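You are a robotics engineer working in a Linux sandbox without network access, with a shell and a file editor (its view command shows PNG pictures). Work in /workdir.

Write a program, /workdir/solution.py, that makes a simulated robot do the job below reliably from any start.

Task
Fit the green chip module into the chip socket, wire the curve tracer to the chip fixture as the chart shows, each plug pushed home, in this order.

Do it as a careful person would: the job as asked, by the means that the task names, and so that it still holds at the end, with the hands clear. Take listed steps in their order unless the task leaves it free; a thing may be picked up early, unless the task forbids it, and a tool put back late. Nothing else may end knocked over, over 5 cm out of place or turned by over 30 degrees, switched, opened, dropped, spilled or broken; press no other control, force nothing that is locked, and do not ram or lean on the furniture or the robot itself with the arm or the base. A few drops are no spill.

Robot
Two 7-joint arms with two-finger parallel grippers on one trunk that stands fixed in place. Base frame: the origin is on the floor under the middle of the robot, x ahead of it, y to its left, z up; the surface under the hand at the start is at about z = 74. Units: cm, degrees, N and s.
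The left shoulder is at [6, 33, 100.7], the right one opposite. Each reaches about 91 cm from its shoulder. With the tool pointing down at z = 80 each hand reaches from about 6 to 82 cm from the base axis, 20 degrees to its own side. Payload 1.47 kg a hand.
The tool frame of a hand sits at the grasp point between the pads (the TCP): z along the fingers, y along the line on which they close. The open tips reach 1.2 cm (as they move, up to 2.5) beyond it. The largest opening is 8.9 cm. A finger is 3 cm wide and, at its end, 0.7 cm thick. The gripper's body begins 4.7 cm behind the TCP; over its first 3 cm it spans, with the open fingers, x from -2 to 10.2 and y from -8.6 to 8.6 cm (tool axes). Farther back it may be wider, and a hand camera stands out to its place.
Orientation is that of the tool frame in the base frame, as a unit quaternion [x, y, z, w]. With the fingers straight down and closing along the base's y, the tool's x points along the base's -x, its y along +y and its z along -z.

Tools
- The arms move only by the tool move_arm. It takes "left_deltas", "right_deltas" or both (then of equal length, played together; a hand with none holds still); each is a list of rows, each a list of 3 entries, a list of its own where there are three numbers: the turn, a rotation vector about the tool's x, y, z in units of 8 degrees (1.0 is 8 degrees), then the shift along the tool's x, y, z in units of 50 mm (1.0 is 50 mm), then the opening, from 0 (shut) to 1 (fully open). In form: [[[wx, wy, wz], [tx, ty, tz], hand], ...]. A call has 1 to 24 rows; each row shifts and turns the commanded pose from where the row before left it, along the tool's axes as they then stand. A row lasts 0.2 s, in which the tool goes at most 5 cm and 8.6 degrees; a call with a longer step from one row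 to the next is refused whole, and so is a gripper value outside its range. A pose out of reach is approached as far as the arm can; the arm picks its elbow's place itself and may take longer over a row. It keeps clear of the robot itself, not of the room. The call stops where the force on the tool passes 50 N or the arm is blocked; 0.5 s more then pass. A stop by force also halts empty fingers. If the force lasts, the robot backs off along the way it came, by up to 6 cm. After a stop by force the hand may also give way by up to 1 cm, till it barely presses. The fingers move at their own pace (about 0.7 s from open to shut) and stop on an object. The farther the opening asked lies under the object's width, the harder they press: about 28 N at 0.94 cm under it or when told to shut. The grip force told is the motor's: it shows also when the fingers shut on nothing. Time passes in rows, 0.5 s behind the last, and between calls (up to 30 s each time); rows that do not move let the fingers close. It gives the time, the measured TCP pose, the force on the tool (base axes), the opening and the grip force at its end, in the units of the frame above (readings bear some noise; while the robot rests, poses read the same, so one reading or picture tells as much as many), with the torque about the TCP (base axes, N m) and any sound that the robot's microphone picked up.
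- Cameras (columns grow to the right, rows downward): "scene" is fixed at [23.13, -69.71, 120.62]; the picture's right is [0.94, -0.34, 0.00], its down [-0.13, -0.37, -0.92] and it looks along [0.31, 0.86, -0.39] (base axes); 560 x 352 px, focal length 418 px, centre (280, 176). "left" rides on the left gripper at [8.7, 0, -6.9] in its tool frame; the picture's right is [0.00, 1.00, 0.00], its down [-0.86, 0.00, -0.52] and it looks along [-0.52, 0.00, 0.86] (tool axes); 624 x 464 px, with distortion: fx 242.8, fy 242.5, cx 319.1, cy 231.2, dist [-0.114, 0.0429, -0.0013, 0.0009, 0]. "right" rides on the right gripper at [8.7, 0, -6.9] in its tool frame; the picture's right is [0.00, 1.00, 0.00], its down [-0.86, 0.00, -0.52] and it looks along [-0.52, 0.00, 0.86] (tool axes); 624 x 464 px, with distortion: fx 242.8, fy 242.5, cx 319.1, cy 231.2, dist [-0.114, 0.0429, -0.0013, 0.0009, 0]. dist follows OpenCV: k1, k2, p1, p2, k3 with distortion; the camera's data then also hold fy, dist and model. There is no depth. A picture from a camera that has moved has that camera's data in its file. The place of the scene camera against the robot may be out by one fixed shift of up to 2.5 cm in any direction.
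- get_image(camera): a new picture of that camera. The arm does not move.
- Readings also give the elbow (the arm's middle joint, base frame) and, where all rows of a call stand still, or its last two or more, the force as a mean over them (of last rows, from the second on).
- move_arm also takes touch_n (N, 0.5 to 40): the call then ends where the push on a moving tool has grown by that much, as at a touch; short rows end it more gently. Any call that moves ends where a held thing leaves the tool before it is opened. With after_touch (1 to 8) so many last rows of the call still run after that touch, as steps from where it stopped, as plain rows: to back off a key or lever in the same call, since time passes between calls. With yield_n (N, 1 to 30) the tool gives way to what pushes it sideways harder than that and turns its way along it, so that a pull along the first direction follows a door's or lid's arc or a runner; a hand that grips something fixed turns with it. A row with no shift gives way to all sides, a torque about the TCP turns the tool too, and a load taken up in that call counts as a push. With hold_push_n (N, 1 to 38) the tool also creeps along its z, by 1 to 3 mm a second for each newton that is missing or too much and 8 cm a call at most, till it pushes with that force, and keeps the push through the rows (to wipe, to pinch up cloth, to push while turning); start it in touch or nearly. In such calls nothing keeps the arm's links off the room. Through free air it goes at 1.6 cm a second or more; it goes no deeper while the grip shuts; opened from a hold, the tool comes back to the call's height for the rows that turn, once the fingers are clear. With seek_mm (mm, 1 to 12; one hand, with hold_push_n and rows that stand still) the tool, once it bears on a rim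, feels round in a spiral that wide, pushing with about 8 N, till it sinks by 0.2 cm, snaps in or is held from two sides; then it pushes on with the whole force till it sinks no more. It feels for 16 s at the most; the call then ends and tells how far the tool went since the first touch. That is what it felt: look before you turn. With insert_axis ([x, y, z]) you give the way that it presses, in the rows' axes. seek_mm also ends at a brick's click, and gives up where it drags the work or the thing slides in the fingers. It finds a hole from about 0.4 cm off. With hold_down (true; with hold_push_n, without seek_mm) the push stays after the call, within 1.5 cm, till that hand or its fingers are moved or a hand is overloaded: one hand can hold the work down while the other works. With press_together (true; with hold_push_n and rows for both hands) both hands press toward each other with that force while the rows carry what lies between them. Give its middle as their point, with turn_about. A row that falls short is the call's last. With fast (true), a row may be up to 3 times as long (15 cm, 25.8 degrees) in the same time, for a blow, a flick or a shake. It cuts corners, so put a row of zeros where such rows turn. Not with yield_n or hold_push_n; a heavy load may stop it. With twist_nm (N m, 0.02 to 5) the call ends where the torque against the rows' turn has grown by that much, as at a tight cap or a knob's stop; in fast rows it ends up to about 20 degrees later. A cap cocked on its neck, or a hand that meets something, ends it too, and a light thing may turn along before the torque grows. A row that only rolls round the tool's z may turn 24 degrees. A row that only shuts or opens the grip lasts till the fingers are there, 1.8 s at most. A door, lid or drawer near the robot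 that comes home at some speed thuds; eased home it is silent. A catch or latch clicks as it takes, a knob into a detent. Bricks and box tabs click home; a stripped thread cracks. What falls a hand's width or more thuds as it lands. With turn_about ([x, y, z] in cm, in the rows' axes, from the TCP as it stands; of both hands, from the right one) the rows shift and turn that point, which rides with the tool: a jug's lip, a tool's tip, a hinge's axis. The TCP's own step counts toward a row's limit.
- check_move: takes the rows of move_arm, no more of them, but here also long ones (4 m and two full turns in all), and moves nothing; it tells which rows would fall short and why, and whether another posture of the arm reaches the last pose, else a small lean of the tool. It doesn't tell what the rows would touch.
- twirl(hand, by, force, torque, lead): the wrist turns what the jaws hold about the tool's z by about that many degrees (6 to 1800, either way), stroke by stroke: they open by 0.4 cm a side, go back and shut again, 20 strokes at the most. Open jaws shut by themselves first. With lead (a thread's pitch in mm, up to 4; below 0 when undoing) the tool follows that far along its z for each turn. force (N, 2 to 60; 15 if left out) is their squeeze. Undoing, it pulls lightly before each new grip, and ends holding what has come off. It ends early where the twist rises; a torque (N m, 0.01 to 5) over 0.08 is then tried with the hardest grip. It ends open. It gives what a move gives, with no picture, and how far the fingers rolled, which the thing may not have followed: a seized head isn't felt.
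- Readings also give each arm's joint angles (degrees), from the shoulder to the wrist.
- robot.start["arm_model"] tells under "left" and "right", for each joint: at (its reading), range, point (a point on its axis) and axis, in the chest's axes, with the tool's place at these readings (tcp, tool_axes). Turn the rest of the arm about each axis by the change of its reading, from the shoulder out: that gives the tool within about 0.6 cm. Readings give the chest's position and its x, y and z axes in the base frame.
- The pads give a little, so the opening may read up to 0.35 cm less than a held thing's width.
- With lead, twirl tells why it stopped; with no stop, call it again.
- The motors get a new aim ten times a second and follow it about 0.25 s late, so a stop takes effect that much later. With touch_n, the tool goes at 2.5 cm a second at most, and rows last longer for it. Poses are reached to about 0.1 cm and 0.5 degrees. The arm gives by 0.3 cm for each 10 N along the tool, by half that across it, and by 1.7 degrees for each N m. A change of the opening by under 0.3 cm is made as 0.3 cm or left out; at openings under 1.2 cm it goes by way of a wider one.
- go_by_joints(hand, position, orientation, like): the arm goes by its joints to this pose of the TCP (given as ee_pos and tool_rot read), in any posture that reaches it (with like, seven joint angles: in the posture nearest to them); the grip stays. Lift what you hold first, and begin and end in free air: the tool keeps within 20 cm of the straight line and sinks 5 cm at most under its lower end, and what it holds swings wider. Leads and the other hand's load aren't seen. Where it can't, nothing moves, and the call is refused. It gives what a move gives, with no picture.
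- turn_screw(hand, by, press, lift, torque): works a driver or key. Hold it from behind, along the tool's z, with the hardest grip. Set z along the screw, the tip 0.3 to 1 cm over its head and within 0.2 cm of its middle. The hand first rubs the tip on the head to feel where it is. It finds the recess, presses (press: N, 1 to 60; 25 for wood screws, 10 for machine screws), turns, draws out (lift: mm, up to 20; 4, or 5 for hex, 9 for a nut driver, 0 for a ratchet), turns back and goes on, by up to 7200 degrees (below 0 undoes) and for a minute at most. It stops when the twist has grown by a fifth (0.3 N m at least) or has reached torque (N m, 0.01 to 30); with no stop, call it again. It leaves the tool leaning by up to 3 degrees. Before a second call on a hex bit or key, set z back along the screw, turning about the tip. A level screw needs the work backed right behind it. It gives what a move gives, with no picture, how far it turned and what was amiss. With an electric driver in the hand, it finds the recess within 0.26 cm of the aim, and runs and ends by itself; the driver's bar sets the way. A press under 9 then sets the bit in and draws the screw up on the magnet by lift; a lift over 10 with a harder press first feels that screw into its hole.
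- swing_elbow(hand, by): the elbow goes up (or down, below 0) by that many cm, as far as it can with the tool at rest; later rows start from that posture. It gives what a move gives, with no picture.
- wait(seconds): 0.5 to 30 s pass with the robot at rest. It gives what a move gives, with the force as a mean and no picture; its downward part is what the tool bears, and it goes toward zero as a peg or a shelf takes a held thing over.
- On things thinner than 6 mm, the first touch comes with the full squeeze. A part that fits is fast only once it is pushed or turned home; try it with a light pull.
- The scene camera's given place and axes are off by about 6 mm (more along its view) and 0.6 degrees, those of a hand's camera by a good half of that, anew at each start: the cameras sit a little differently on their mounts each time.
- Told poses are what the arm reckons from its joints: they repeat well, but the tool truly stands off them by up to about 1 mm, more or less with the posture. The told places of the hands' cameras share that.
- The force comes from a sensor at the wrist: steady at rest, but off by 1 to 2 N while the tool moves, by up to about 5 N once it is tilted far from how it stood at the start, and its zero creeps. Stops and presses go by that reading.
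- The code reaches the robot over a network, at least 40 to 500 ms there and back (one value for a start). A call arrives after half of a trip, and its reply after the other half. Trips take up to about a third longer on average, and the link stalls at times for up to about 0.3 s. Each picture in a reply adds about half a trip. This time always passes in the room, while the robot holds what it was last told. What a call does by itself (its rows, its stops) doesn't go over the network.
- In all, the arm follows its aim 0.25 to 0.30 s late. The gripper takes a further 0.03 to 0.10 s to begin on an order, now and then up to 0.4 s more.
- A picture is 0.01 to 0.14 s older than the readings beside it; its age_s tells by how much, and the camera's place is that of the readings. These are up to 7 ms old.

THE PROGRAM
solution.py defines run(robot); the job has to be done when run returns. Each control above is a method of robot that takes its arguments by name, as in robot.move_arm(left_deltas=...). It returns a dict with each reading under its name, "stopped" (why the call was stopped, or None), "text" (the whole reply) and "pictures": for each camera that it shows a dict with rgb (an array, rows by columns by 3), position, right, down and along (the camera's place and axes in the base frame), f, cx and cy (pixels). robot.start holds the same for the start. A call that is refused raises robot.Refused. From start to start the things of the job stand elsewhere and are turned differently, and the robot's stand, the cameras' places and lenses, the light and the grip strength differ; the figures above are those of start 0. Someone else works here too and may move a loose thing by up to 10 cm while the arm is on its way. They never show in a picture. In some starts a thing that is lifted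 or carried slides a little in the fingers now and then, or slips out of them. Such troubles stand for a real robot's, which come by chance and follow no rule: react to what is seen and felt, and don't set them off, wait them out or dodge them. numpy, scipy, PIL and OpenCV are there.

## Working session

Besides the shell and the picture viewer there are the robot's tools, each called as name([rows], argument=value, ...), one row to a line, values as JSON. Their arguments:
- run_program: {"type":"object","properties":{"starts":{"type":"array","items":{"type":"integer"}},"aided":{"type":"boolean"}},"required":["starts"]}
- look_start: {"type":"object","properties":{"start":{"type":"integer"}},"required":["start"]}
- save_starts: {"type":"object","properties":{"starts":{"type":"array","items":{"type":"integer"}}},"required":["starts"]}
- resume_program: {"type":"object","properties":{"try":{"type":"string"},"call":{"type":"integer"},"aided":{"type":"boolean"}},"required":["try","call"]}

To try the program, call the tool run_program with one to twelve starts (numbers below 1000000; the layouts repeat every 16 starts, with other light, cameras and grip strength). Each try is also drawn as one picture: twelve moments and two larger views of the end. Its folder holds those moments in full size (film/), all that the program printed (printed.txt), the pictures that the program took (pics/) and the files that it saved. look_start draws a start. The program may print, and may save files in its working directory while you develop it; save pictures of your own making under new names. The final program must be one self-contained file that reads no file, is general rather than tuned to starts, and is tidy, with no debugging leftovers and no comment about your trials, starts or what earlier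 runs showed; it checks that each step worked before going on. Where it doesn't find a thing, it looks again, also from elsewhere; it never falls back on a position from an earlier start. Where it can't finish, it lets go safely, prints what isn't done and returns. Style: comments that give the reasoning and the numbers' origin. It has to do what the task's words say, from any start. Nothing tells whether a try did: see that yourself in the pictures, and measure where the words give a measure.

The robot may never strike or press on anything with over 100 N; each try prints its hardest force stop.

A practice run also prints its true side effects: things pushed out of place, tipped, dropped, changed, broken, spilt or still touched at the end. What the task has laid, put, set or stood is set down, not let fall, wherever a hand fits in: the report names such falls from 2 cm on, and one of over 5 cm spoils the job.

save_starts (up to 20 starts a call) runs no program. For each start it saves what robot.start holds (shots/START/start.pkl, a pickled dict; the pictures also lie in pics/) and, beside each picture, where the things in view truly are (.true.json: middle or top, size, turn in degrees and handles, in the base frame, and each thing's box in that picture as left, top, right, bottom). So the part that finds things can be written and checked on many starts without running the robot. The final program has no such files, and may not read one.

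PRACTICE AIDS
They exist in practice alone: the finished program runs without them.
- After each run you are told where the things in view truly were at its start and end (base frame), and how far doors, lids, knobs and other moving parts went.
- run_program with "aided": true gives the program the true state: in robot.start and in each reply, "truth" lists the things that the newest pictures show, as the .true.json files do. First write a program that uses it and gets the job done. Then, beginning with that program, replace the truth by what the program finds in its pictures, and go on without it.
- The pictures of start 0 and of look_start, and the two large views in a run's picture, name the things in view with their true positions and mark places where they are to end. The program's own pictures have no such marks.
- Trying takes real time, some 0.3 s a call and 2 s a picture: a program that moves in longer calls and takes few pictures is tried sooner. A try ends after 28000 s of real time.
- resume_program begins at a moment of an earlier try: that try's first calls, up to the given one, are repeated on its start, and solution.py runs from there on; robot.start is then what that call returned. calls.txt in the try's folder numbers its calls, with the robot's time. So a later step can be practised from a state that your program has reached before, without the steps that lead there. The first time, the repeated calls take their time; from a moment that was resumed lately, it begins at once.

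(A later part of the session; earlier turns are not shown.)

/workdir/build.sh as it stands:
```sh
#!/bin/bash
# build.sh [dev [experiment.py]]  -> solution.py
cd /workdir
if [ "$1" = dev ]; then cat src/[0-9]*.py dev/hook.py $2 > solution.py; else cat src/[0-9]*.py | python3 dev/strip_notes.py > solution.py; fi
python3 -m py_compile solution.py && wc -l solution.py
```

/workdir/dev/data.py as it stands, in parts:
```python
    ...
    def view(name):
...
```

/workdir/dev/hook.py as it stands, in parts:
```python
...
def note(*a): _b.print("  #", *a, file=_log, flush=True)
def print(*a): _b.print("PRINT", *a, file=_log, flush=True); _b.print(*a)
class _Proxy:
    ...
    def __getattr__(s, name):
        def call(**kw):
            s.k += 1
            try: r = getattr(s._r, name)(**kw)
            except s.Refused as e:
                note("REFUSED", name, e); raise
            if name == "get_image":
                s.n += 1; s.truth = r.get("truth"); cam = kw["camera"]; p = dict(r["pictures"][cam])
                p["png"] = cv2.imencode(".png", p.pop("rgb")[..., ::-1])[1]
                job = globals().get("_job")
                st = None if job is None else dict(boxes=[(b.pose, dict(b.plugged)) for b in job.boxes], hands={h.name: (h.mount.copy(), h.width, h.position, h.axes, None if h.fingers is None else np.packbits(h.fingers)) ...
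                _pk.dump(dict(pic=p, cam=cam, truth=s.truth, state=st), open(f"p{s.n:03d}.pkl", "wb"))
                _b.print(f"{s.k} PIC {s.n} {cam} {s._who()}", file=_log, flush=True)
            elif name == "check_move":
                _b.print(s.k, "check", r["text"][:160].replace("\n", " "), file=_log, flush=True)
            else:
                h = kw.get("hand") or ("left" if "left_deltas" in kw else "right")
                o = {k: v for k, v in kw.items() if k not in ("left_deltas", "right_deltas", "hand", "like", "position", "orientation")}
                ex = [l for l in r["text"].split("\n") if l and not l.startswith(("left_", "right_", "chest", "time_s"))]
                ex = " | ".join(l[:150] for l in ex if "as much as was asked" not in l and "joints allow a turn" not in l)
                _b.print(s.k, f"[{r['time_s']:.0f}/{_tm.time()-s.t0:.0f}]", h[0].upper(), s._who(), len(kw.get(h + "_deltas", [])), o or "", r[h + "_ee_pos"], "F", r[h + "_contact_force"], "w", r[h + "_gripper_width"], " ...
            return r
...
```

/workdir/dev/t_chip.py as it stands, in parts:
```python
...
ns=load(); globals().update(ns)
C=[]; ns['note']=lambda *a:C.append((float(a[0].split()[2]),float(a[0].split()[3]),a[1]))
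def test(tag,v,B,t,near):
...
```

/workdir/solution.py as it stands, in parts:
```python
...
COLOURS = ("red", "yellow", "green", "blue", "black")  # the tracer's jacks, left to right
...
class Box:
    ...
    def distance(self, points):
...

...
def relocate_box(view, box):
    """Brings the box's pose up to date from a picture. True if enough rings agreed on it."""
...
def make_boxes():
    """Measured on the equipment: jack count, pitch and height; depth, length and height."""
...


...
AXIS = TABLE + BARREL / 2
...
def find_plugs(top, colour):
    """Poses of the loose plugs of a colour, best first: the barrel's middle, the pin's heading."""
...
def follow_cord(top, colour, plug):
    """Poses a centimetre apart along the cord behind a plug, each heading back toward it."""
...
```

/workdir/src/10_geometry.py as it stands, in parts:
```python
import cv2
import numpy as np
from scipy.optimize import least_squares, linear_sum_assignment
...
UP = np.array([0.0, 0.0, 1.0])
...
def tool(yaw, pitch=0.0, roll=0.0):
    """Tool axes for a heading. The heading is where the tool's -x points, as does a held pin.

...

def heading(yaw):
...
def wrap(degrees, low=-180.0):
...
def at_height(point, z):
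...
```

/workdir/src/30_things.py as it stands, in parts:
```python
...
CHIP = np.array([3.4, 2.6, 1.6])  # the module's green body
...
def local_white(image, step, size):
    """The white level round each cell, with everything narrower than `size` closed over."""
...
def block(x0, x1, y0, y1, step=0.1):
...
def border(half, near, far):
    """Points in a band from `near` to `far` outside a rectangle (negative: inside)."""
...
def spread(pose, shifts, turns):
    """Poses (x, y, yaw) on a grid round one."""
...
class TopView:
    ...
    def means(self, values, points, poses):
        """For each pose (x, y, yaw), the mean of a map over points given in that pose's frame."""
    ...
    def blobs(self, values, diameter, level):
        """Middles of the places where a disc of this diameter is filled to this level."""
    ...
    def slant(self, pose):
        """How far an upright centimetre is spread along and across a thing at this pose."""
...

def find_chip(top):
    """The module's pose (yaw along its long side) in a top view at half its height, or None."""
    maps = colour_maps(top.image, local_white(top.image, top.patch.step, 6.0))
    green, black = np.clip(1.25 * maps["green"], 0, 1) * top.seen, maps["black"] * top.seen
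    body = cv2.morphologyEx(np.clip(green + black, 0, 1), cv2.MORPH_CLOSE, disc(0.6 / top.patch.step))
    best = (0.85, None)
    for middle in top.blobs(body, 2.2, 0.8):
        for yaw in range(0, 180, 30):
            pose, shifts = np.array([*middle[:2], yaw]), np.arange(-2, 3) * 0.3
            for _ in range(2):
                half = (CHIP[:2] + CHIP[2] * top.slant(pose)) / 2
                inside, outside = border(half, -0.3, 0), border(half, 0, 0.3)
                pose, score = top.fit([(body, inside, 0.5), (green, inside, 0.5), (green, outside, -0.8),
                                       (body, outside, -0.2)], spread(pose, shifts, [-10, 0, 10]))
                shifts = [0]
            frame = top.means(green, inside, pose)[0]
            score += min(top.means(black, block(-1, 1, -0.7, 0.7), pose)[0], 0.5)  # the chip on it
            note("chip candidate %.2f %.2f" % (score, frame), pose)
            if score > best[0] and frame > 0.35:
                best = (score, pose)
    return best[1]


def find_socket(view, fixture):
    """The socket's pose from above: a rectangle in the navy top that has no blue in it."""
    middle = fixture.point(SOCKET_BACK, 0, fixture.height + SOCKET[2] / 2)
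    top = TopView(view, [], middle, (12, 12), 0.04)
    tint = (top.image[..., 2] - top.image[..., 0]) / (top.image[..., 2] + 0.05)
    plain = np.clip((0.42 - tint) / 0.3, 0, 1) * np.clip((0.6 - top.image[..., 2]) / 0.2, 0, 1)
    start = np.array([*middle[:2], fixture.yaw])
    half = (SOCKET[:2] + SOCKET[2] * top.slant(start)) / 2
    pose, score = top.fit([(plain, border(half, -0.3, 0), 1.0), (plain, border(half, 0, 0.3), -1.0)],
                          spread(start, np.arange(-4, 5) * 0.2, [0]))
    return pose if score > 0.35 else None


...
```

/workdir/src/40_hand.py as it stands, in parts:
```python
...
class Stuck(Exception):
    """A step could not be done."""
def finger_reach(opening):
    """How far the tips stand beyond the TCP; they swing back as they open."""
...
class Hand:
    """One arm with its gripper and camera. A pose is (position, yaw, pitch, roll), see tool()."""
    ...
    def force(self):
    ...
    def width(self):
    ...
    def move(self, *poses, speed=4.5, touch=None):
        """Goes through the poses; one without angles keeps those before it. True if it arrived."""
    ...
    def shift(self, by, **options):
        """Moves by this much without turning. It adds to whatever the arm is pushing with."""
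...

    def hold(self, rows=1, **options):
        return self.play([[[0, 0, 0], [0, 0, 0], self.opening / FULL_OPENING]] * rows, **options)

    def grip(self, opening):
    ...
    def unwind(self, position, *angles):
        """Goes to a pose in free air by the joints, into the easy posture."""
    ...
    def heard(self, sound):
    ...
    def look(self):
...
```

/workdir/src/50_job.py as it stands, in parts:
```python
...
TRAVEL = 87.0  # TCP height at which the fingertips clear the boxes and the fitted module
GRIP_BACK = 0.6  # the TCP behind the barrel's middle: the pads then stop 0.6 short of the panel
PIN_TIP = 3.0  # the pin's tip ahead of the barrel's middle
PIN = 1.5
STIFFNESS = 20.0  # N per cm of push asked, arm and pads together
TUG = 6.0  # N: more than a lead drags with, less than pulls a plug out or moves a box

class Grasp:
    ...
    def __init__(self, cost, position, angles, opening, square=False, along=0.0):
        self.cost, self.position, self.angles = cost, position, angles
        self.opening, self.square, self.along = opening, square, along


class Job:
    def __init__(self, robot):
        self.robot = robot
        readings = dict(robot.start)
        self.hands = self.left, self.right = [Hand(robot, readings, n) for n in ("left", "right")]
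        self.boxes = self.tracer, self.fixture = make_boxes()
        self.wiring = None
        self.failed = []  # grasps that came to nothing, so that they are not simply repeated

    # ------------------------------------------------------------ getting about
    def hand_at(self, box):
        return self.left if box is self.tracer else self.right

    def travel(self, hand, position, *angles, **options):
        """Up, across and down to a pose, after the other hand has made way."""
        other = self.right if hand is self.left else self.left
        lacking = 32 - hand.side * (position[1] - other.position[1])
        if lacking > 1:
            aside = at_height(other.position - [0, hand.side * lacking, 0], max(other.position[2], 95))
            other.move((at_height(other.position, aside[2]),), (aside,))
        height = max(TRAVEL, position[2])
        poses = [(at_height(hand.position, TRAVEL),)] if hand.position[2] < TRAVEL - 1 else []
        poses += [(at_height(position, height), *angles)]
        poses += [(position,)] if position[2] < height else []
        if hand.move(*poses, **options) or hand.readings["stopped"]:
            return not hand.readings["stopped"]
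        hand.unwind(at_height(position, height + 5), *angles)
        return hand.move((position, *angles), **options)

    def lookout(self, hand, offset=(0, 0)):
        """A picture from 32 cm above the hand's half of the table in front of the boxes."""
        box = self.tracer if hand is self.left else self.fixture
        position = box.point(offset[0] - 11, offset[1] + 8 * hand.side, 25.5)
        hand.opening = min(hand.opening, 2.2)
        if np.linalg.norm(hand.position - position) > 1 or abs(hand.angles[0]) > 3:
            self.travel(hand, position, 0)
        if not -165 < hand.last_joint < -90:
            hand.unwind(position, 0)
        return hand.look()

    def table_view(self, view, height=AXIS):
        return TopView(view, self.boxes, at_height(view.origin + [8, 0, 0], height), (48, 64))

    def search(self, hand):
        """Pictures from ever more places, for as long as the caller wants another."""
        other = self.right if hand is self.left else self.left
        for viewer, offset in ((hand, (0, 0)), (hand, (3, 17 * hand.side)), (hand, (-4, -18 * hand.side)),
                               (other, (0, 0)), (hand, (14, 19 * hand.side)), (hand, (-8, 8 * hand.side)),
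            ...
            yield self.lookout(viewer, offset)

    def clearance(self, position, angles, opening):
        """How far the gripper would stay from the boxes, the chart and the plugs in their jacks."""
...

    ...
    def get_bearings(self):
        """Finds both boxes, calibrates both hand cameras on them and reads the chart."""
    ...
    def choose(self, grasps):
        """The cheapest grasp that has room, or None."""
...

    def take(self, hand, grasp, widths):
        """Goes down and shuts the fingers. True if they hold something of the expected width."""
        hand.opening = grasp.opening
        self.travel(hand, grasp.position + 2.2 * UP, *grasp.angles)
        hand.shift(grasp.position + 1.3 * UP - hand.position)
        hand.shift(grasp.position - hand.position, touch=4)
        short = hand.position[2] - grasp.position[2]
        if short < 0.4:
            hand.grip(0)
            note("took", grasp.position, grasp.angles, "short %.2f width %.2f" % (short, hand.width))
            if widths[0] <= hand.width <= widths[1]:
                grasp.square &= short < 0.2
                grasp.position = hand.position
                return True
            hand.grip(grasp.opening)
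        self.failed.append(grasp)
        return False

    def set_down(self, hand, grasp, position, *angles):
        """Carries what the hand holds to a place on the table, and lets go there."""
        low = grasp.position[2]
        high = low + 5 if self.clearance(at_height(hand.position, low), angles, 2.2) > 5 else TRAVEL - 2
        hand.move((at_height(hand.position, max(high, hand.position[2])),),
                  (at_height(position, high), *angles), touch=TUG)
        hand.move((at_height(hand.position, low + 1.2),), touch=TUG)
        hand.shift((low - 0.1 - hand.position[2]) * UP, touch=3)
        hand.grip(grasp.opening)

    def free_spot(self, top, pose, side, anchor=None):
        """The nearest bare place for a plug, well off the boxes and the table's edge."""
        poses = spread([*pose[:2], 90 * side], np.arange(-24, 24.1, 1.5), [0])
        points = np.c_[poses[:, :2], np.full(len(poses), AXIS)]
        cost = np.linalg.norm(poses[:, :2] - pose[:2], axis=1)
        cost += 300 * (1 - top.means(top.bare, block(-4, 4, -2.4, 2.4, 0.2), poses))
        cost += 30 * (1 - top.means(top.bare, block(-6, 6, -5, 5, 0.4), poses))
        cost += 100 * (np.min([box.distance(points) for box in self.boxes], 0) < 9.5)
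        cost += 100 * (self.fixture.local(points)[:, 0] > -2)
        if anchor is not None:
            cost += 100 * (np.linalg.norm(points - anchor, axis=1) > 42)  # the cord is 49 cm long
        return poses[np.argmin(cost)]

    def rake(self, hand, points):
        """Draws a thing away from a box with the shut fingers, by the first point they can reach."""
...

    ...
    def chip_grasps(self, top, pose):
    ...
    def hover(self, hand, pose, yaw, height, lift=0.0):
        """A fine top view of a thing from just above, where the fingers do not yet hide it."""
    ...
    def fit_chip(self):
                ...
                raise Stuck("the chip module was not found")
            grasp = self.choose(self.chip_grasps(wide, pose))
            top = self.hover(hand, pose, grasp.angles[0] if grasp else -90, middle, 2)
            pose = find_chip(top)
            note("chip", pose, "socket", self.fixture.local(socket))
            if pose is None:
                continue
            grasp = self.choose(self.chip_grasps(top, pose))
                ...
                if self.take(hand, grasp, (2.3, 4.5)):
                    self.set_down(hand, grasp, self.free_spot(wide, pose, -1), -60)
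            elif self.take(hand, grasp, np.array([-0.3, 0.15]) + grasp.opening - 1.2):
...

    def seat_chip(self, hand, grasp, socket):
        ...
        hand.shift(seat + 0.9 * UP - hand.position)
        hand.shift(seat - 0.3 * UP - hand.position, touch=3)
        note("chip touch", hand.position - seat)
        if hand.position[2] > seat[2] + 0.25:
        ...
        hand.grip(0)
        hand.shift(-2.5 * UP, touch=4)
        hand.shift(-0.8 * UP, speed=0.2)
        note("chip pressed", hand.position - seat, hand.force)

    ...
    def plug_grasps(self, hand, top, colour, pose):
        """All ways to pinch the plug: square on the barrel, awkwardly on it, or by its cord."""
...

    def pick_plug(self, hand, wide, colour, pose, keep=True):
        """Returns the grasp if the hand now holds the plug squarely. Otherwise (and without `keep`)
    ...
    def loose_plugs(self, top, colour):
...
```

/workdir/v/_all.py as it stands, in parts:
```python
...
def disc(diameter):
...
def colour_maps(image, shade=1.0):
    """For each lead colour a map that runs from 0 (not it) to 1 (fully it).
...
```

```bash
cd /workdir; python3 - <<'E'
s=open('src/30_things.py').read()
a=s.index('def find_chip'); b=s.index('def find_socket')
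s=s[:a]+'''def find_chip(top):
    """The module's pose (yaw along its long side) in a top view at half its height, or None."""
    maps = colour_maps(top.image, local_white(top.image, top.patch.step, 6.0))
    green, black = np.clip(1.6 * maps["green"], 0, 1) * top.seen, maps["black"] * top.seen
    body = cv2.morphologyEx(np.clip(green + black, 0, 1), cv2.MORPH_CLOSE, disc(0.6 / top.patch.step))
    best = (1.15, None)
    for middle in top.blobs(body, 2.2, 0.8):
        # Its upper face appears displaced away from the camera: a black chip between green ends.
        sight = middle - top.view.origin
        lid = np.r_[sight[:2] * 0.6 * CHIP[2] / -sight[2], 0]
        for yaw in range(0, 180, 30):
            pose, shifts = np.array([*middle[:2], yaw]), np.arange(-2, 3) * 0.3
            for _ in range(2):
                half = (CHIP[:2] + CHIP[2] * top.slant(pose)) / 2
                inside, outside = border(half, -0.3, 0), border(half, 0, 0.3)
                pose, fit = top.fit([(body, inside, 0.6), (green, inside, 0.4), (green, outside, -0.7),
                                     (body, outside, -0.3)], spread(pose, shifts, [-10, 0, 10]))
                shifts = [0]
            ends = min(top.means(green, block(1.2 * end, 1.5 * end, -0.9, 0.9), pose + lid)[0] for end in (-1, 1))
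            chip = top.means(black, block(-0.8, 0.8, -0.6, 0.6), pose + lid)[0]
            score = fit + min(ends, 0.4) + min(chip, 0.4)
            note("chip candidate %.2f %.2f %.2f %.2f" % (score, fit, ends, chip), pose)
            if score > best[0]:
                best = (score, pose)
    return best[1]


'''+s[b:]
open('src/30_things.py','w').write(s)
s=open('dev/t_chip.py').read()
s=s.replace("float(a[0].split()[3]),a[1])","a[0].split()[3:],a[1])")
open('dev/t_chip.py','w').write(s)
E
cd dev; python3 t_chip.py | tr -d "'"
```

```text
3/11 vis 1 [ 0.33 -0.17 -0.5 ] good (1.22, [0.42, 0.64, 0.91]) bad None
3/12 vis 1 [0.21 0.01 0.5 ] good (1.28, [0.48, 0.87, 0.80]) bad None
3/15 vis 1 [ 0.15  0.03 -2.  ] good (1.41, [0.61, 0.97, 0.88]) bad None
16/lookR vis 1 [0.22 0.01 3.5 ] good (1.31, [0.51, 0.89, 0.98]) bad (0.93, [0.29, 0.45, 0.24])
16/chipfar vis 1 [ 0.2 -0.  -1.5] good (1.41, [0.61, 0.93, 0.93]) bad None
16/chip vis 1 [ 0.17  0.1  -0.5 ] good (1.51, [0.71, 1.00, 1.00]) bad (0.25, [0.05, 0.00, 0.20])
17/lookR vis 1 [ 0.03 -0.07 -2.5 ] good (1.38, [0.58, 0.76, 0.94]) bad None
17/chipfar vis 1 [ 0.09 -0.01 -1.  ] good (1.39, [0.59, 0.79, 0.82]) bad None
17/chip vis 1 [ 0.01 -0.09 -0.5 ] good (1.49, [0.69, 0.96, 0.99]) bad (0.55, [0.15, 0.00, 0.76])
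18/lookR vis 1 [ 0.32 -0.04  3.5 ] good (1.26, [0.46, 0.93, 0.84]) bad None
18/chipfar vis 1 [ 0.14 -0.13  0.5 ] good (1.3, [0.50, 0.54, 0.85]) bad None
18/chip vis 1 [-0.08 -0.02  0.5 ] good (1.47, [0.67, 0.97, 0.99]) bad (0.67, [0.27, 0.00, 0.61])
19/lookR vis 1 [-0.04 -0.13 -1.  ] good (1.26, [0.46, 0.85, 0.97]) bad None
19/chipfar vis 1 [-0.03 -0.07 -2.  ] good (1.45, [0.65, 1.00, 1.00]) bad None
19/chip vis 1 [-0.13 -0.13  0.  ] good (1.3, [0.50, 0.85, 1.00]) bad (0.66, [0.26, 0.00, 0.65])
20/lookR vis 1 [ 0.42 -0.16 -5.5 ] good (1.23, [0.43, 0.79, 0.99]) bad None
20/chipfar vis 1 [ 0.37 -0.04 -0.5 ] good (1.4, [0.60, 0.99, 0.99]) bad None
20/chip vis 1 [ 0.15 -0.27  0.  ] good (1.47, [0.67, 0.95, 0.94]) bad (0.64, [0.24, 0.00, 0.54])
21/lookR vis 1 [ 0.02  0.12 -2.5 ] good (1.38, [0.58, 0.74, 0.98]) bad None
21/chipfar vis 1 [0.02 0.12 0.  ] good (1.4, [0.60, 0.93, 0.98]) bad None
21/chip vis 1 [0.09 0.02 0.5 ] good (1.46, [0.66, 0.93, 1.00]) bad (0.26, [0.15, 0.00, 0.11])
22/lookR vis 1 [ 0.14 -0.07 -1.5 ] good (1.37, [0.57, 0.60, 0.96]) bad None
22/chipfar vis 1 [0.08 0.06 0.5 ] good (1.43, [0.63, 0.97, 1.00]) bad None
22/chip vis 1 [ 0.03 -0.02  0.5 ] good (1.44, [0.64, 0.98, 1.00]) bad (0.72, [0.32, 0.00, 0.87])
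23/lookR vis 1 [ 0.18 -0.24 -1.  ] good (1.32, [0.52, 0.95, 0.91]) bad None
23/chipfar vis 1 [ 0.13 -0.11  0.  ] good (1.36, [0.56, 0.98, 0.88]) bad None
23/chip vis 1 [-0.05 -0.19 -0.5 ] good (1.47, [0.67, 0.99, 1.00]) bad (0.31, [0.06, 0.00, 0.25])
24/lookR vis 1 [ 0.16 -0.14 -1.  ] good (1.42, [0.62, 0.99, 0.92]) bad None
24/chipfar vis 1 [ 0.14 -0.17  0.  ] good (1.48, [0.68, 0.96, 0.88]) bad None
24/chip vis 1 [ 0.2  -0.02  0.  ] good (1.51, [0.71, 1.00, 1.00]) bad (0.75, [0.35, 0.00, 1.00])
25/lookR vis 1 [ 0.03 -0.2  -2.  ] good (1.41, [0.61, 0.68, 0.92]) bad None
25/chipfar vis 1 [-0.02 -0.12 -0.5 ] good (1.4, [0.60, 0.85, 0.91]) bad None
25/chip vis 1 [-0.   -0.05  0.  ] good (1.46, [0.66, 0.97, 1.00]) bad (0.58, [0.18, 0.00, 0.41])
26/lookR vis 1 [ 0.13 -0.03  0.5 ] good (1.44, [0.64, 0.99, 0.97]) bad None
26/chipfar vis 1 [0.09 0.04 0.  ] good (1.45, [0.65, 0.95, 0.99]) bad None
26/chip vis 1 [ 0.1   0.07 -0.5 ] good (1.5, [0.70, 0.98, 1.00]) bad (0.09, [0.09, 0.00, 0.00])
27/lookR vis 1 [0.53 0.17 0.5 ] good (1.43, [0.63, 0.77, 0.89]) bad None
27/chipfar vis 1 [0.51 0.09 0.  ] good (1.34, [0.54, 0.70, 0.79]) bad None
27/chip vis 1 [ 0.27 -0.18  0.5 ] good (1.47, [0.67, 0.84, 1.00]) bad (0.7, [0.30, 0.00, 0.89])
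28/lookR vis 1 [ 0.12 -0.02 -0.5 ] good (1.31, [0.51, 0.92, 0.96]) bad (0.67, [0.27, 0.00, 0.68])
28/chipfar vis 1 [0.04 0.05 0.  ] good (1.45, [0.65, 1.00, 1.00]) bad (0.76, [0.28, 0.08, 0.80])
28/chip vis 1 [ 0.02 -0.03 -0.5 ] good (1.42, [0.62, 0.99, 1.00]) bad (0.87, [0.27, 0.48, 0.20])
29/lookR vis 1 [ 0.17  0.09 -0.5 ] good (1.35, [0.55, 0.96, 0.91]) bad None
29/chipfar vis 1 [0.12 0.16 0.  ] good (1.47, [0.67, 0.99, 0.99]) bad None
29/chip vis 1 [-0.04  0.04  0.  ] good (1.39, [0.59, 0.91, 0.97]) bad (0.63, [0.23, 0.00, 0.71])
30/lookR vis 1 miss good (0.78, [0.38, 0.00, 0.74]) bad None
30/chipfar vis 0 miss good None bad None
30/chip vis 1 [-0.02  0.07  0.5 ] good (1.48, [0.68, 0.99, 1.00]) bad (0.74, [0.34, 0.00, 0.99])
31/lookR vis 1 [ 0.45 -0.04  2.  ] good (1.38, [0.58, 0.98, 0.99]) bad None
31/chipfar vis 1 [ 0.43 -0.01  0.5 ] good (1.38, [0.58, 0.94, 0.97]) bad None
31/chip vis 1 [-0.   -0.14  0.  ] good (1.47, [0.67, 0.99, 0.97]) bad (0.57, [0.17, 0.00, 0.71])
```

```bash
cd /workdir; python3 - <<'E'
s=open('src/40_hand.py').read()
s=s.replace('''            goal = np.r_[position, np.r_[angles, 0, 0][:3] if angles else path[-1][3:]]
            goal[3] = self.side * wrap(self.side * goal[3], -50)
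''','''            if angles:
                angles = [self.side * wrap(self.side * angles[0], -50), *angles[1:], 0, 0][:3]
            goal = np.r_[position, angles or path[-1][3:]]
''')
open('src/40_hand.py','w').write(s)

s=open('src/50_job.py').read()
a=s.index('class Job:'); b=s.index('    def table_view(')
s=s[:a]+'''class Job:
    def __init__(self, robot):
        readings = dict(robot.start)
        self.hands = self.left, self.right = [Hand(robot, readings, n) for n in ("left", "right")]
        self.boxes = self.tracer, self.fixture = make_boxes()
        self.wiring = None
        self.failed = []  # grasps that came to nothing, so that they are not simply repeated
        self.phantoms = []  # what looked like a plug from afar and was none

    # ------------------------------------------------------------ getting about
    def hand_at(self, box):
        return self.left if box is self.tracer else self.right

    def box_at(self, hand):
        return self.tracer if hand is self.left else self.fixture

    def other(self, hand):
        return self.right if hand is self.left else self.left

    def make_way(self, hand, position):
        """Moves the other hand 30 cm aside of where this one is going."""
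        other = self.other(hand)
        lacking = 30 - hand.side * (position[1] - other.position[1])
        if lacking > 1:
            aside = at_height(other.position - [0, hand.side * lacking, 0], max(other.position[2], 95))
            other.move((at_height(other.position, aside[2]),), (aside,))

    def travel(self, hand, position, *angles, alone=True):
        """Up, across and down to a pose. True if the hand arrived."""
        if alone:
            self.make_way(hand, position)
        height = max(TRAVEL, position[2])
        poses = [(at_height(hand.position, TRAVEL),)] if hand.position[2] < TRAVEL - 1 else []
        poses += [(at_height(position, height), *angles)]
        poses += [(position,)] if position[2] < height else []
        if hand.move(*poses):
            return True
        # Falling short without a stop means that this posture has run into a joint's end.
        return (not hand.readings["stopped"] and height > 94 and hand.unwind(position, *angles))

    def lookout_place(self, hand, offset=(0, 0)):
        return self.box_at(hand).point(offset[0] - 11, offset[1] + 8 * hand.side, 25.5)

    def lookout(self, hand, offset=(0, 0)):
        """A picture from 32 cm above the hand's half of the table in front of the boxes."""
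        position = self.lookout_place(hand, offset)
        hand.opening = min(hand.opening, 2.2)
        if np.linalg.norm(hand.position - position) > 1.5 or abs(hand.angles[0]) > 3:
            self.travel(hand, position, 0)
        return hand.look()

    def limber(self, hand, *poses):
        """Changes the arm's posture, high up, unless it can follow these poses as it stands."""
        for like in (ELBOW_OUT, ELBOW_FORWARD):
            if hand.reaches(*poses):
                return True
            note("limber", like[0], hand.readings[hand.name + "_joint angles"])
            self.travel(hand, self.lookout_place(hand), 0)
            hand.unwind(self.lookout_place(hand), 0, like=like)
        return hand.reaches(*poses)

'''+s[b:]
s=s.replace('''        other = self.right if hand is self.left else self.left
        for viewer''','''        other = self.other(hand)
        for viewer''')
a=s.index('    def take('); b=s.index('    def rake(')
s=s[:a]+'''    def take(self, hand, grasp, widths):
        """Goes down and shuts the fingers. True if they hold something of the expected width."""
        hand.opening = grasp.opening
        if self.travel(hand, grasp.position + 2.4 * UP, *grasp.angles):
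            hand.shift(grasp.position + 1.6 * UP - hand.position)
            hand.shift(grasp.position - hand.position, speed=0.4, touch=4)
        short = np.linalg.norm(hand.position - grasp.position)
        if short < 0.45:
            hand.grip(0)
            note("took", grasp.position, grasp.angles, "short %.2f width %.2f" % (short, hand.width))
            if widths[0] <= hand.width <= widths[1]:
                grasp.square &= hand.position[2] - grasp.position[2] < 0.2
                grasp.position = hand.position
                return True
            hand.grip(grasp.opening)
        self.failed.append(grasp)
        return False

    def set_down(self, hand, grasp, position, *angles):
        """Carries what the hand holds to a place on the table, low if there is room, and lets go.
        A cord that holds it back ends the way early. True if it got there."""
        low = grasp.position[2]
        for height in (low + 3.5, max(TRAVEL - 1, hand.position[2])):
            poses = (at_height(hand.position, height),), (at_height(position, height), *angles)
            if min(self.clearance(*pose, 1.2) for pose in hand.path(poses, 1.5)) > 0.25:
                break
        self.make_way(hand, position)
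        arrived = hand.move(*poses, touch=TUG)
        while self.clearance(at_height(hand.position, low), hand.angles, grasp.opening) < 0.2:
            if not hand.shift(-2 * heading(self.tracer.yaw), touch=TUG):
                break
        hand.shift((low + 1.2 - hand.position[2]) * UP)
        hand.shift((low - 0.1 - hand.position[2]) * UP, speed=0.4, touch=3)
        hand.grip(grasp.opening)
        return arrived

    def free_spot(self, top, pose, hand, beyond=-np.inf, anchor=None):
        """The nearest bare place for a plug, pointing outward: off the boxes and the table's edge,
        not shaded (see shaded()) and within its cord's length of the anchor."""
        poses = spread([*pose[:2], 90 * hand.side], np.arange(-30, 30.1, 1.2), [0])
        points = np.c_[poses[:, :2], np.full(len(poses), AXIS)]
        bulky = cv2.morphologyEx((1 - top.bare) * top.seen, cv2.MORPH_OPEN, disc(0.8 / top.patch.step))
        cost = np.linalg.norm(poses[:, :2] - pose[:2], axis=1)
        cost += 400 * (1 - top.means(top.bare, block(-3, 3.5, -2.3, 2.3, 0.2), poses))
        cost += 40 * (1 - top.means(top.bare, block(-6, 6, -4.5, 4.5, 0.4), poses))
        cost += 100 * top.means(bulky, block(-14, -4, -2, 2, 0.4), poses)  # plugs that its cord would cover
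        cost += 100 * (np.min([box.distance(points) for box in self.boxes], 0) < 7.5)
        cost += 100 * (np.abs(self.tracer.local(points)[:, 0] + 14) > 10)  # the table ends at -27
        cost += 40 * self.shaded(hand, points, beyond + 1.5)
        if anchor is not None:
            cost += 10 * np.maximum(np.linalg.norm(points - anchor, axis=1) - (CORD - 3), 0)
        return poses[np.argmin(cost)]

    def shaded(self, hand, points, beyond):
        """Whether cords may come to hang over these places. They hang inward of `beyond` (along
        the hand's box, outward) and have come down to the table within 18 cm of its face."""
        local = self.box_at(hand).local(points)
        return (hand.side * local[..., 1] < beyond) & (local[..., 0] > -18)

'''+s[b:]
s=s.replace("self.free_spot(wide, pose, -1), -60)","self.free_spot(wide, pose, hand), -60)")
s=s.replace('''            grasp = self.choose(self.chip_grasps(wide, pose))
            top = self.hover(hand, pose, grasp.angles[0] if grasp else -90, middle, 2)
''','''            grasp = self.choose(self.chip_grasps(wide, pose))
            yaw = grasp.angles[0] if grasp else -90
            self.limber(hand, (at_height(pose, TRAVEL), yaw), (at_height(pose, 77),), (at_height(pose, TRAVEL),),
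                        (at_height(socket, TRAVEL), self.fixture.yaw - (grasp.along % 180 if grasp else 0)))
            top = self.hover(hand, pose, yaw, middle, 2)
''')
s=s.replace('''        hand.shift(seat - 0.3 * UP - hand.position, touch=3)
''','''        hand.shift(seat - 0.2 * UP - hand.position, speed=0.25, touch=3)
''')
s=s.replace('''        hand.shift(-2.5 * UP, touch=4)
        hand.shift(-0.8 * UP, speed=0.2)
''','''        hand.shift(-2.5 * UP, speed=0.3, touch=4)
        hand.press(-UP, 30)
''')
a=s.index('    def pick_plug(')
s=s[:a]+'''    def loose_plugs(self, top, colour, hand):
        """The plugs of a colour that are this hand's to fit, the outermost first."""
        plugs = [pose for pose in find_plugs(top, colour)
                 if all(np.hypot(*(pose - old)[:2]) > 0.7 for old in self.phantoms)]
        if colour not in self.tracer.plugged.values():  # both ends are loose; they lie a cord apart
            plugs = [pose for pose in plugs if hand.side * (self.tracer.local(at_height(pose, 0))[1] + 17) > 0]
        return sorted(plugs, key=lambda pose: -hand.side * pose[1])

    def seek_plug(self, hand, colour):
        """A wide top view and the pose in it of the hand's plug of this colour."""
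        for view in self.search(hand):
            wide = self.table_view(view)
            for pose in self.loose_plugs(wide, colour, hand):
                return wide, pose
        raise Stuck(f"no loose {colour} plug was found")

    def pick_plug(self, hand, colour, pose, then=()):
        """Takes the plug by its barrel and returns the grasp. Where that can't be done it works the
        plug out of its corner, or tries to, and returns None. `then` are poses to be reached next."""
        hand.opening = 2.2
        yaw = pose[2] if -12 < wrap(hand.side * pose[2], -50) < 285 else pose[2] + 180
        above = at_height(pose, TRAVEL)
        self.limber(hand, (above, yaw), (at_height(pose, 76.6),), (above,), *then)
        top = self.hover(hand, pose, yaw, AXIS, 0)
        near = [p for p in find_plugs(top, colour) if np.hypot(*(p - pose)[:2]) < 2.5]
        note(colour, "wide", pose, "near", near)
        if not near:
            self.phantoms.append(pose)
            return None
        pose = near[0]
        grasp = self.choose(self.plug_grasps(hand, top, colour, pose))
        note("grasp", None if grasp is None else vars(grasp))
        point = at_height(pose, AXIS)
        cramped = min(box.distance(point) for box in self.boxes) < 5.5
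        if grasp is None or (cramped and grasp.cost > 2.6):
            points = [point - s * heading(pose[2]) for s in (0, 1.5, -1.5)]
            points += [at_height(spot, AXIS) for spot in follow_cord(top, colour, pose)[1:8]]
            if self.rake(hand, points) or grasp is None:
                return None
        if grasp.along > 3:
            # Drawn on by its cord, the plug slides to the free place where the cord was taken.
            if self.take(hand, grasp, (0, 0.6)):
                behind = grasp.position - point
                behind *= np.array([1, 1, 0]) * (grasp.along + 1) / np.hypot(*behind[:2])
                hand.shift(1.5 * UP, touch=TUG)
                while self.clearance(hand.position + behind, grasp.angles, 1.8) < 1 and behind @ behind < 900:
                    behind -= heading(self.fixture.yaw)
                hand.shift(behind, touch=TUG)
                hand.shift(-1.2 * UP, touch=3)
                hand.grip(1.8)
            return None
        grasp.twist = grasp.angles[0] - pose[2]
        return grasp if self.take(hand, grasp, (1.0, 1.35)) else None

    def lay_plug(self, hand, grasp, wide, colour, beyond):
        """Lays the held plug on a free place from where it can be taken squarely."""
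        anchors = [box.jack(i) for box in self.boxes for i, c in box.plugged.items() if c == colour]
        spot = self.free_spot(wide, grasp.position, hand, beyond, *anchors[:1])
        note("lay", colour, self.box_at(hand).local(at_height(spot, 74)), "beyond", beyond)
        return self.set_down(hand, grasp, at_height(spot, 0) - grasp.along * heading(spot[2]),
                             spot[2] + grasp.twist, 0, 0)

    def free_lead(self, hand, colour):
        """Draws the end of a lead that lies beside a box forward, out from under the box."""
        box = self.box_at(hand)
        for _ in range(4):
            wide, pose = self.seek_plug(hand, colour)
            grasp = self.pick_plug(hand, colour, pose)
            if grasp is None:
                continue
            goal = box.point(-11, hand.side * max(hand.side * box.local(grasp.position)[1], 22), 0)
            goal = at_height(goal, grasp.position[2] + 2)
            hand.shift(2 * UP, touch=TUG)
            for _ in range(3):
                if hand.shift(goal - hand.position, speed=0.4, touch=3):
                    break
                note("pinned", hand.force)
                hand.shift(1.2 * heading(box.yaw))
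                with self.tipped(box):
                    hand.shift(goal - hand.position, speed=0.4, touch=TUG)
                    note("drawn", hand.force, hand.position - goal)
            self.set_down(hand, grasp, hand.position, hand.angles[0], 0, 0)
            relocate_box(self.lookout(hand), box)
            return

    def free_leads(self):
        """A lead with a plug behind the line of the faces may run under a box, which pins it."""
        hand, box = self.right, self.fixture
        wide = self.table_view(self.lookout(hand, (3, -17)))
        for colour in COLOURS:
            if any(box.local(at_height(pose, 0))[0] > 0 for pose in self.loose_plugs(wide, colour, hand)):
                self.free_lead(hand, colour)

    @contextmanager
    def tipped(self, box):
        """Meanwhile the other hand tips the box back onto its rear feet, by about 8 degrees."""
        hand, ahead = self.other(self.hand_at(box)), heading(box.yaw)
        start = box.point(-3.0, 4 * hand.side, box.height + 0.4)  # the fingertips 1.8 below the edge
        hand.opening = 0
        self.limber(hand, (at_height(start, TRAVEL), box.yaw), (start,), (start + 3 * ahead,))
        self.travel(hand, start, box.yaw, alone=False)
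        hand.shift(2.2 * ahead, speed=0.2, touch=2)
        # The top edge swings back and up. Going a little steeper, the fingers' friction helps to lift.
        swing = 1.1 * ahead + 1.4 * UP
        hand.shift(swing, speed=0.25, touch=20)
        note("tipped", box.local(hand.position), hand.force)
        try:
            yield
        finally:
            hand.shift(-swing, speed=0.2)
            hand.shift(-1.5 * ahead)
            self.travel(hand, self.lookout_place(hand), 0, alone=False)

    def brace(self, box, index):
        """The other hand holds the box down, from the rear of its top and leaning away.

        Farther than 11 cm from the jack's line, the box would only swing round the fingertips.
        """
        hand = self.other(self.hand_at(box))
        across = hand.side * min(hand.side * box.offsets[index] + 11, box.length / 2 - 1.3)
        angles = (box.yaw, 0, -38 * hand.side)
        place = box.point(box.depth - 2.2, across, box.height + 1.5) - tool(*angles)[:, 2] * finger_reach(0)
        hand.opening = 0
        if (self.limber(hand, (place + 6 * UP, *angles), (place - 2 * UP,))
                and self.travel(hand, place + 5 * UP, *angles, alone=False)):
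            hand.shift(place - hand.position)
            hand.shift(-2 * UP, speed=0.3, touch=4)
            hand.press(-UP, 32)
        note("braced", box.local(hand.position), hand.force)

    def shade_limit(self, box, index, pose):
        """How far outward a cord will hang once the plug at this pose has been taken to this jack.
        Carried inward, a cord doubles back about half way."""
        side = self.hand_at(box).side
        jack, plug = side * box.offsets[index], side * box.local(at_height(pose, 0))[1]
        return max(jack, (jack + plug) / 2) + 4.5

    def in_the_way(self, box, index, colour, plugs):
        """The colours of those loose plugs that the cord of this one would come to hang over."""
        if colour not in plugs:
            return []
        limit = self.shade_limit(box, index, plugs[colour])
        return [other for other, pose in plugs.items()
                if other != colour and self.shaded(self.hand_at(box), at_height(pose, 0), limit)]

    def survey(self, box):
        """A wide top view and the poses of the plugs, by colour, that are still to go into a box."""
        hand = self.hand_at(box)
        wide = self.table_view(self.lookout(hand))
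        return wide, {colour: pose for colour in COLOURS if colour not in box.plugged.values()
                      for pose in self.loose_plugs(wide, colour, hand)[:1]}

    def wire_box(self, box, jacks, in_order):
        """Fills the jacks, {colour: index}, after moving aside the plugs that cords would cover."""
        hand, moves, given_up = self.hand_at(box), 0, []
        while todo := [c for c, index in jacks.items() if index not in box.plugged and c not in given_up]:
            wide, plugs = self.survey(box)
            covered = {colour: self.in_the_way(box, jacks[colour], colour, plugs) for colour in todo}
            colour = todo[0] if in_order else min(todo, key=lambda c: len(covered[c]) + 9 * (c not in plugs))
            note("next", colour, covered)
            if covered[colour] and moves < 4:
                moves, other = moves + 1, covered[colour][0]
                before = todo[:todo.index(other)] if in_order and other in todo else [colour]
                beyond = max(self.shade_limit(box, jacks[c], plugs[c]) for c in before if c in plugs)
                grasp = self.pick_plug(hand, other, plugs[other])
                if grasp is not None:
                    self.lay_plug(hand, grasp, wide, other, beyond)
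                continue
            try:
                self.connect(box, jacks[colour], colour)
            except Stuck as trouble:
                print("Trouble:", trouble)
                given_up.append(colour)
            moves, self.phantoms, self.failed = 0, [], []

    def jack_angles(self, hand, box, index):
        """The hand is upright at a jack. Near the end of the arm's reach, which is 73 cm from the
        shoulder at that height, it leans toward the shoulder, round the plug's axis."""
        shoulder = np.array([6.0, 33.0 * hand.side])
        stretch = np.linalg.norm(box.jack(index)[:2] - shoulder)
        crowded = hand.side * box.offsets[index] < -4  # the bracing hand would be close
        return box.yaw, 0, -hand.side * np.clip(3 * (stretch - 70), 10 * crowded, 20)

    def sighting(self, hand, box, index, aside=5):
        """Where the hand looks at a jack from: a little aside, so that the fingers don't hide it."""
        return box.point(-7.5, box.offsets[index] + aside * hand.side, 12.5)

    def connect(self, box, index, colour):
        """Puts a plug of this colour into a jack."""
        hand, tugs = self.hand_at(box), 0
        for _ in range(12):
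            wide, pose = self.seek_plug(hand, colour)
            angles = self.jack_angles(hand, box, index)
            home = box.jack(index) + tool(*angles) @ [1.0, 0, -2.05]
            grasp = self.pick_plug(hand, colour, pose, [(self.sighting(hand, box, index), box.yaw),
                                                        (home - 5 * heading(box.yaw), *angles), (home,)])
            if grasp is None:
                continue
            if grasp.square:
                self.make_way(hand, box.jack(index))
                sighting = self.sighting(hand, box, index)
                if not hand.move((at_height(hand.position, sighting[2]),), (sighting, box.yaw), touch=TUG):
                    tugs += hand.width > 0.8
                    note("carry stopped", hand.force, hand.width)
                elif self.insert(hand, grasp, box, index):
                    box.plugged[index] = colour
                    if self.inspect(box, index):
                        return
                    continue
            if hand.width > 0.8:
                beyond = max([hand.side * box.offsets[i] + 4.5 for i in box.plugged], default=-np.inf)
                self.lay_plug(hand, grasp, wide, colour, beyond)
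            if tugs == 2:
                tugs = 0
                self.free_lead(self.right, colour)
        raise Stuck(f"the {colour} plug would not go into the {box.name}")

    def insert(self, hand, grasp, box, index):
        """Brings the held plug from the sighting place into its jack. True if it snapped home."""
        tip = np.array([-GRIP_BACK - PIN_TIP, 0, grasp.position[2] - AXIS])

        def to(depth):
            """The shift that brings the pin's tip on the jack's axis, this far past the panel."""
            return box.jack(index) + depth * heading(box.yaw) - hand.position - hand.axes @ tip

        def depth():
            return -to(0) @ heading(box.yaw)

        # The box may have been nudged since it was last seen.
        before = box.pose.copy()
        found = relocate_box(hand.look(), box)
        if not found and hand.move((self.sighting(hand, box, index, -4),), touch=TUG):
            found = relocate_box(hand.look(), box)
        note("sighted", found, box.pose - before)
        if not 1.0 < hand.width < 1.35:
            return False
        ahead, angles = heading(box.yaw), self.jack_angles(hand, box, index)
        ready = box.jack(index) - 2.4 * ahead - tool(*angles) @ tip
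        if not hand.move((ready + 4 * UP, *angles), (ready,), speed=2):
            return False
        # Short steps, all forward, take up the joints' play and leave the aim within a millimetre.
        for stand_off in (-1.4, -0.6):
            hand.shift(to(stand_off))
        note("aim error", to(depth()))
        hand.shift(to(0.55), speed=0.2, touch=4)
        note("touch at %.2f" % depth(), to(depth()), hand.force)
        if depth() < 0.35:
            hand.hold(4, hold_push_n=8, seek_mm=5, insert_axis=[-1, 0, 0])
            note("seek to %.2f" % depth(), to(depth()))
        home, braced, step = hand.heard("snap"), False, 0.6
        # Deeper than the pin is long without a snap, the box is sliding away.
        deepest, hardest = PIN + 0.15, 26
        while not home and depth() > 0.3:
            if depth() > deepest or -hand.force @ ahead > hardest:
                if braced:
                    break
                note("sliding", depth(), hand.force)
                self.brace(box, index)
                braced, deepest, hardest = True, depth() + 1.0, 42
            if not hand.shift(step * ahead, speed=0.13):
                break
            home, step = hand.heard("snap"), 0.25
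        note("home", home, "depth %.2f force %.1f" % (depth(), -hand.force @ ahead), to(depth()))
        hand.shift(min(hand.force @ ahead, 0) / STIFFNESS * ahead)
        if not home:
            # A plug that went home unheard resists being drawn back.
            home = not hand.shift(-(depth() + 2.4) * ahead, speed=0.2, touch=9) and depth() > 1.0
            hand.shift(home * (hand.force @ ahead) / STIFFNESS * ahead)
        if home:
            hand.grip(2.2)
        if braced:
            helper = self.other(hand)
            helper.shift(6 * UP)
            self.travel(helper, self.lookout_place(helper), 0, alone=False)
        return home

    def inspect(self, box, index):
        """Looks at a plug in its jack. If it is not there, the jack counts as free again."""
        hand = self.hand_at(box)
        for aside in (4, -4):
            self.travel(hand, self.sighting(hand, box, index, aside) + [1.5, 0, 0.5], box.yaw)
            view, before = hand.look(), box.pose.copy()
            relocate_box(view, box)
            out = plug_in_jack(view, box, index, box.plugged[index])
            note("inspect", box.name, index, out, box.pose - before)
            if out is not None:
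                return True
        del box.plugged[index]
        return False

    def wire(self):
        """The tracer's ends come first: that gives each lead the slack to lay its other end aside.
        The connections are then completed in the order of the chart."""
        self.free_leads()
        self.wire_box(self.tracer, {c: COLOURS.index(c) for c in COLOURS[::-1]}, in_order=False)
        self.wire_box(self.fixture, dict(self.wiring), in_order=True)
        for hand in self.hands:
            self.lookout(hand)


def run(robot):
    job = Job(robot)
    try:
        job.get_bearings()
        job.fit_chip()
        job.wire()
        print("Done.", job.tracer.plugged, job.fixture.plugged)
    except Stuck as trouble:
        print("Not finished:", trouble)
'''
s=s.replace('''PIN = 1.5
''','''PIN = 1.5
CORD = 49.0
''')
s=s.replace('''        self.opening, self.square, self.along = opening, square, along
''','''        self.opening, self.square, self.along = opening, square, along
        self.twist = 0.0  # the hand's heading against the thing's
''')
open('src/50_job.py','w').write(s)

s=open('src/40_hand.py').read()
s=s.replace('''    def hold(self''','''    def press(self, direction, force):
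        """From a touch, pushes on until about this force. The arm gives some 0.3 cm for 10 N."""
        for _ in range(5):
            lacking = force + self.force @ direction
            if lacking < 4 or not self.shift(min(lacking / 60, 0.5) * direction, speed=0.25):
                break

    def hold(self''')
open('src/40_hand.py','w').write(s)
s=open('src/10_geometry.py').read()
s=s.replace("import cv2\n","from contextlib import contextmanager\n\nimport cv2\n",1)
open('src/10_geometry.py','w').write(s)
s=open('dev/hook.py').read()
s=s.replace('''"j7", r[h + "_joint angles"][6]''','''"j", [round(r[h + "_joint angles"][i]) for i in (0, 1, 2, 6)]''').replace('"wire",','"wire", "wire_box",')
open('dev/hook.py','w').write(s)
E
./build.sh dev; python3 -m pyflakes solution.py 2>/dev/null | head
```

```text
1462 solution.py
```

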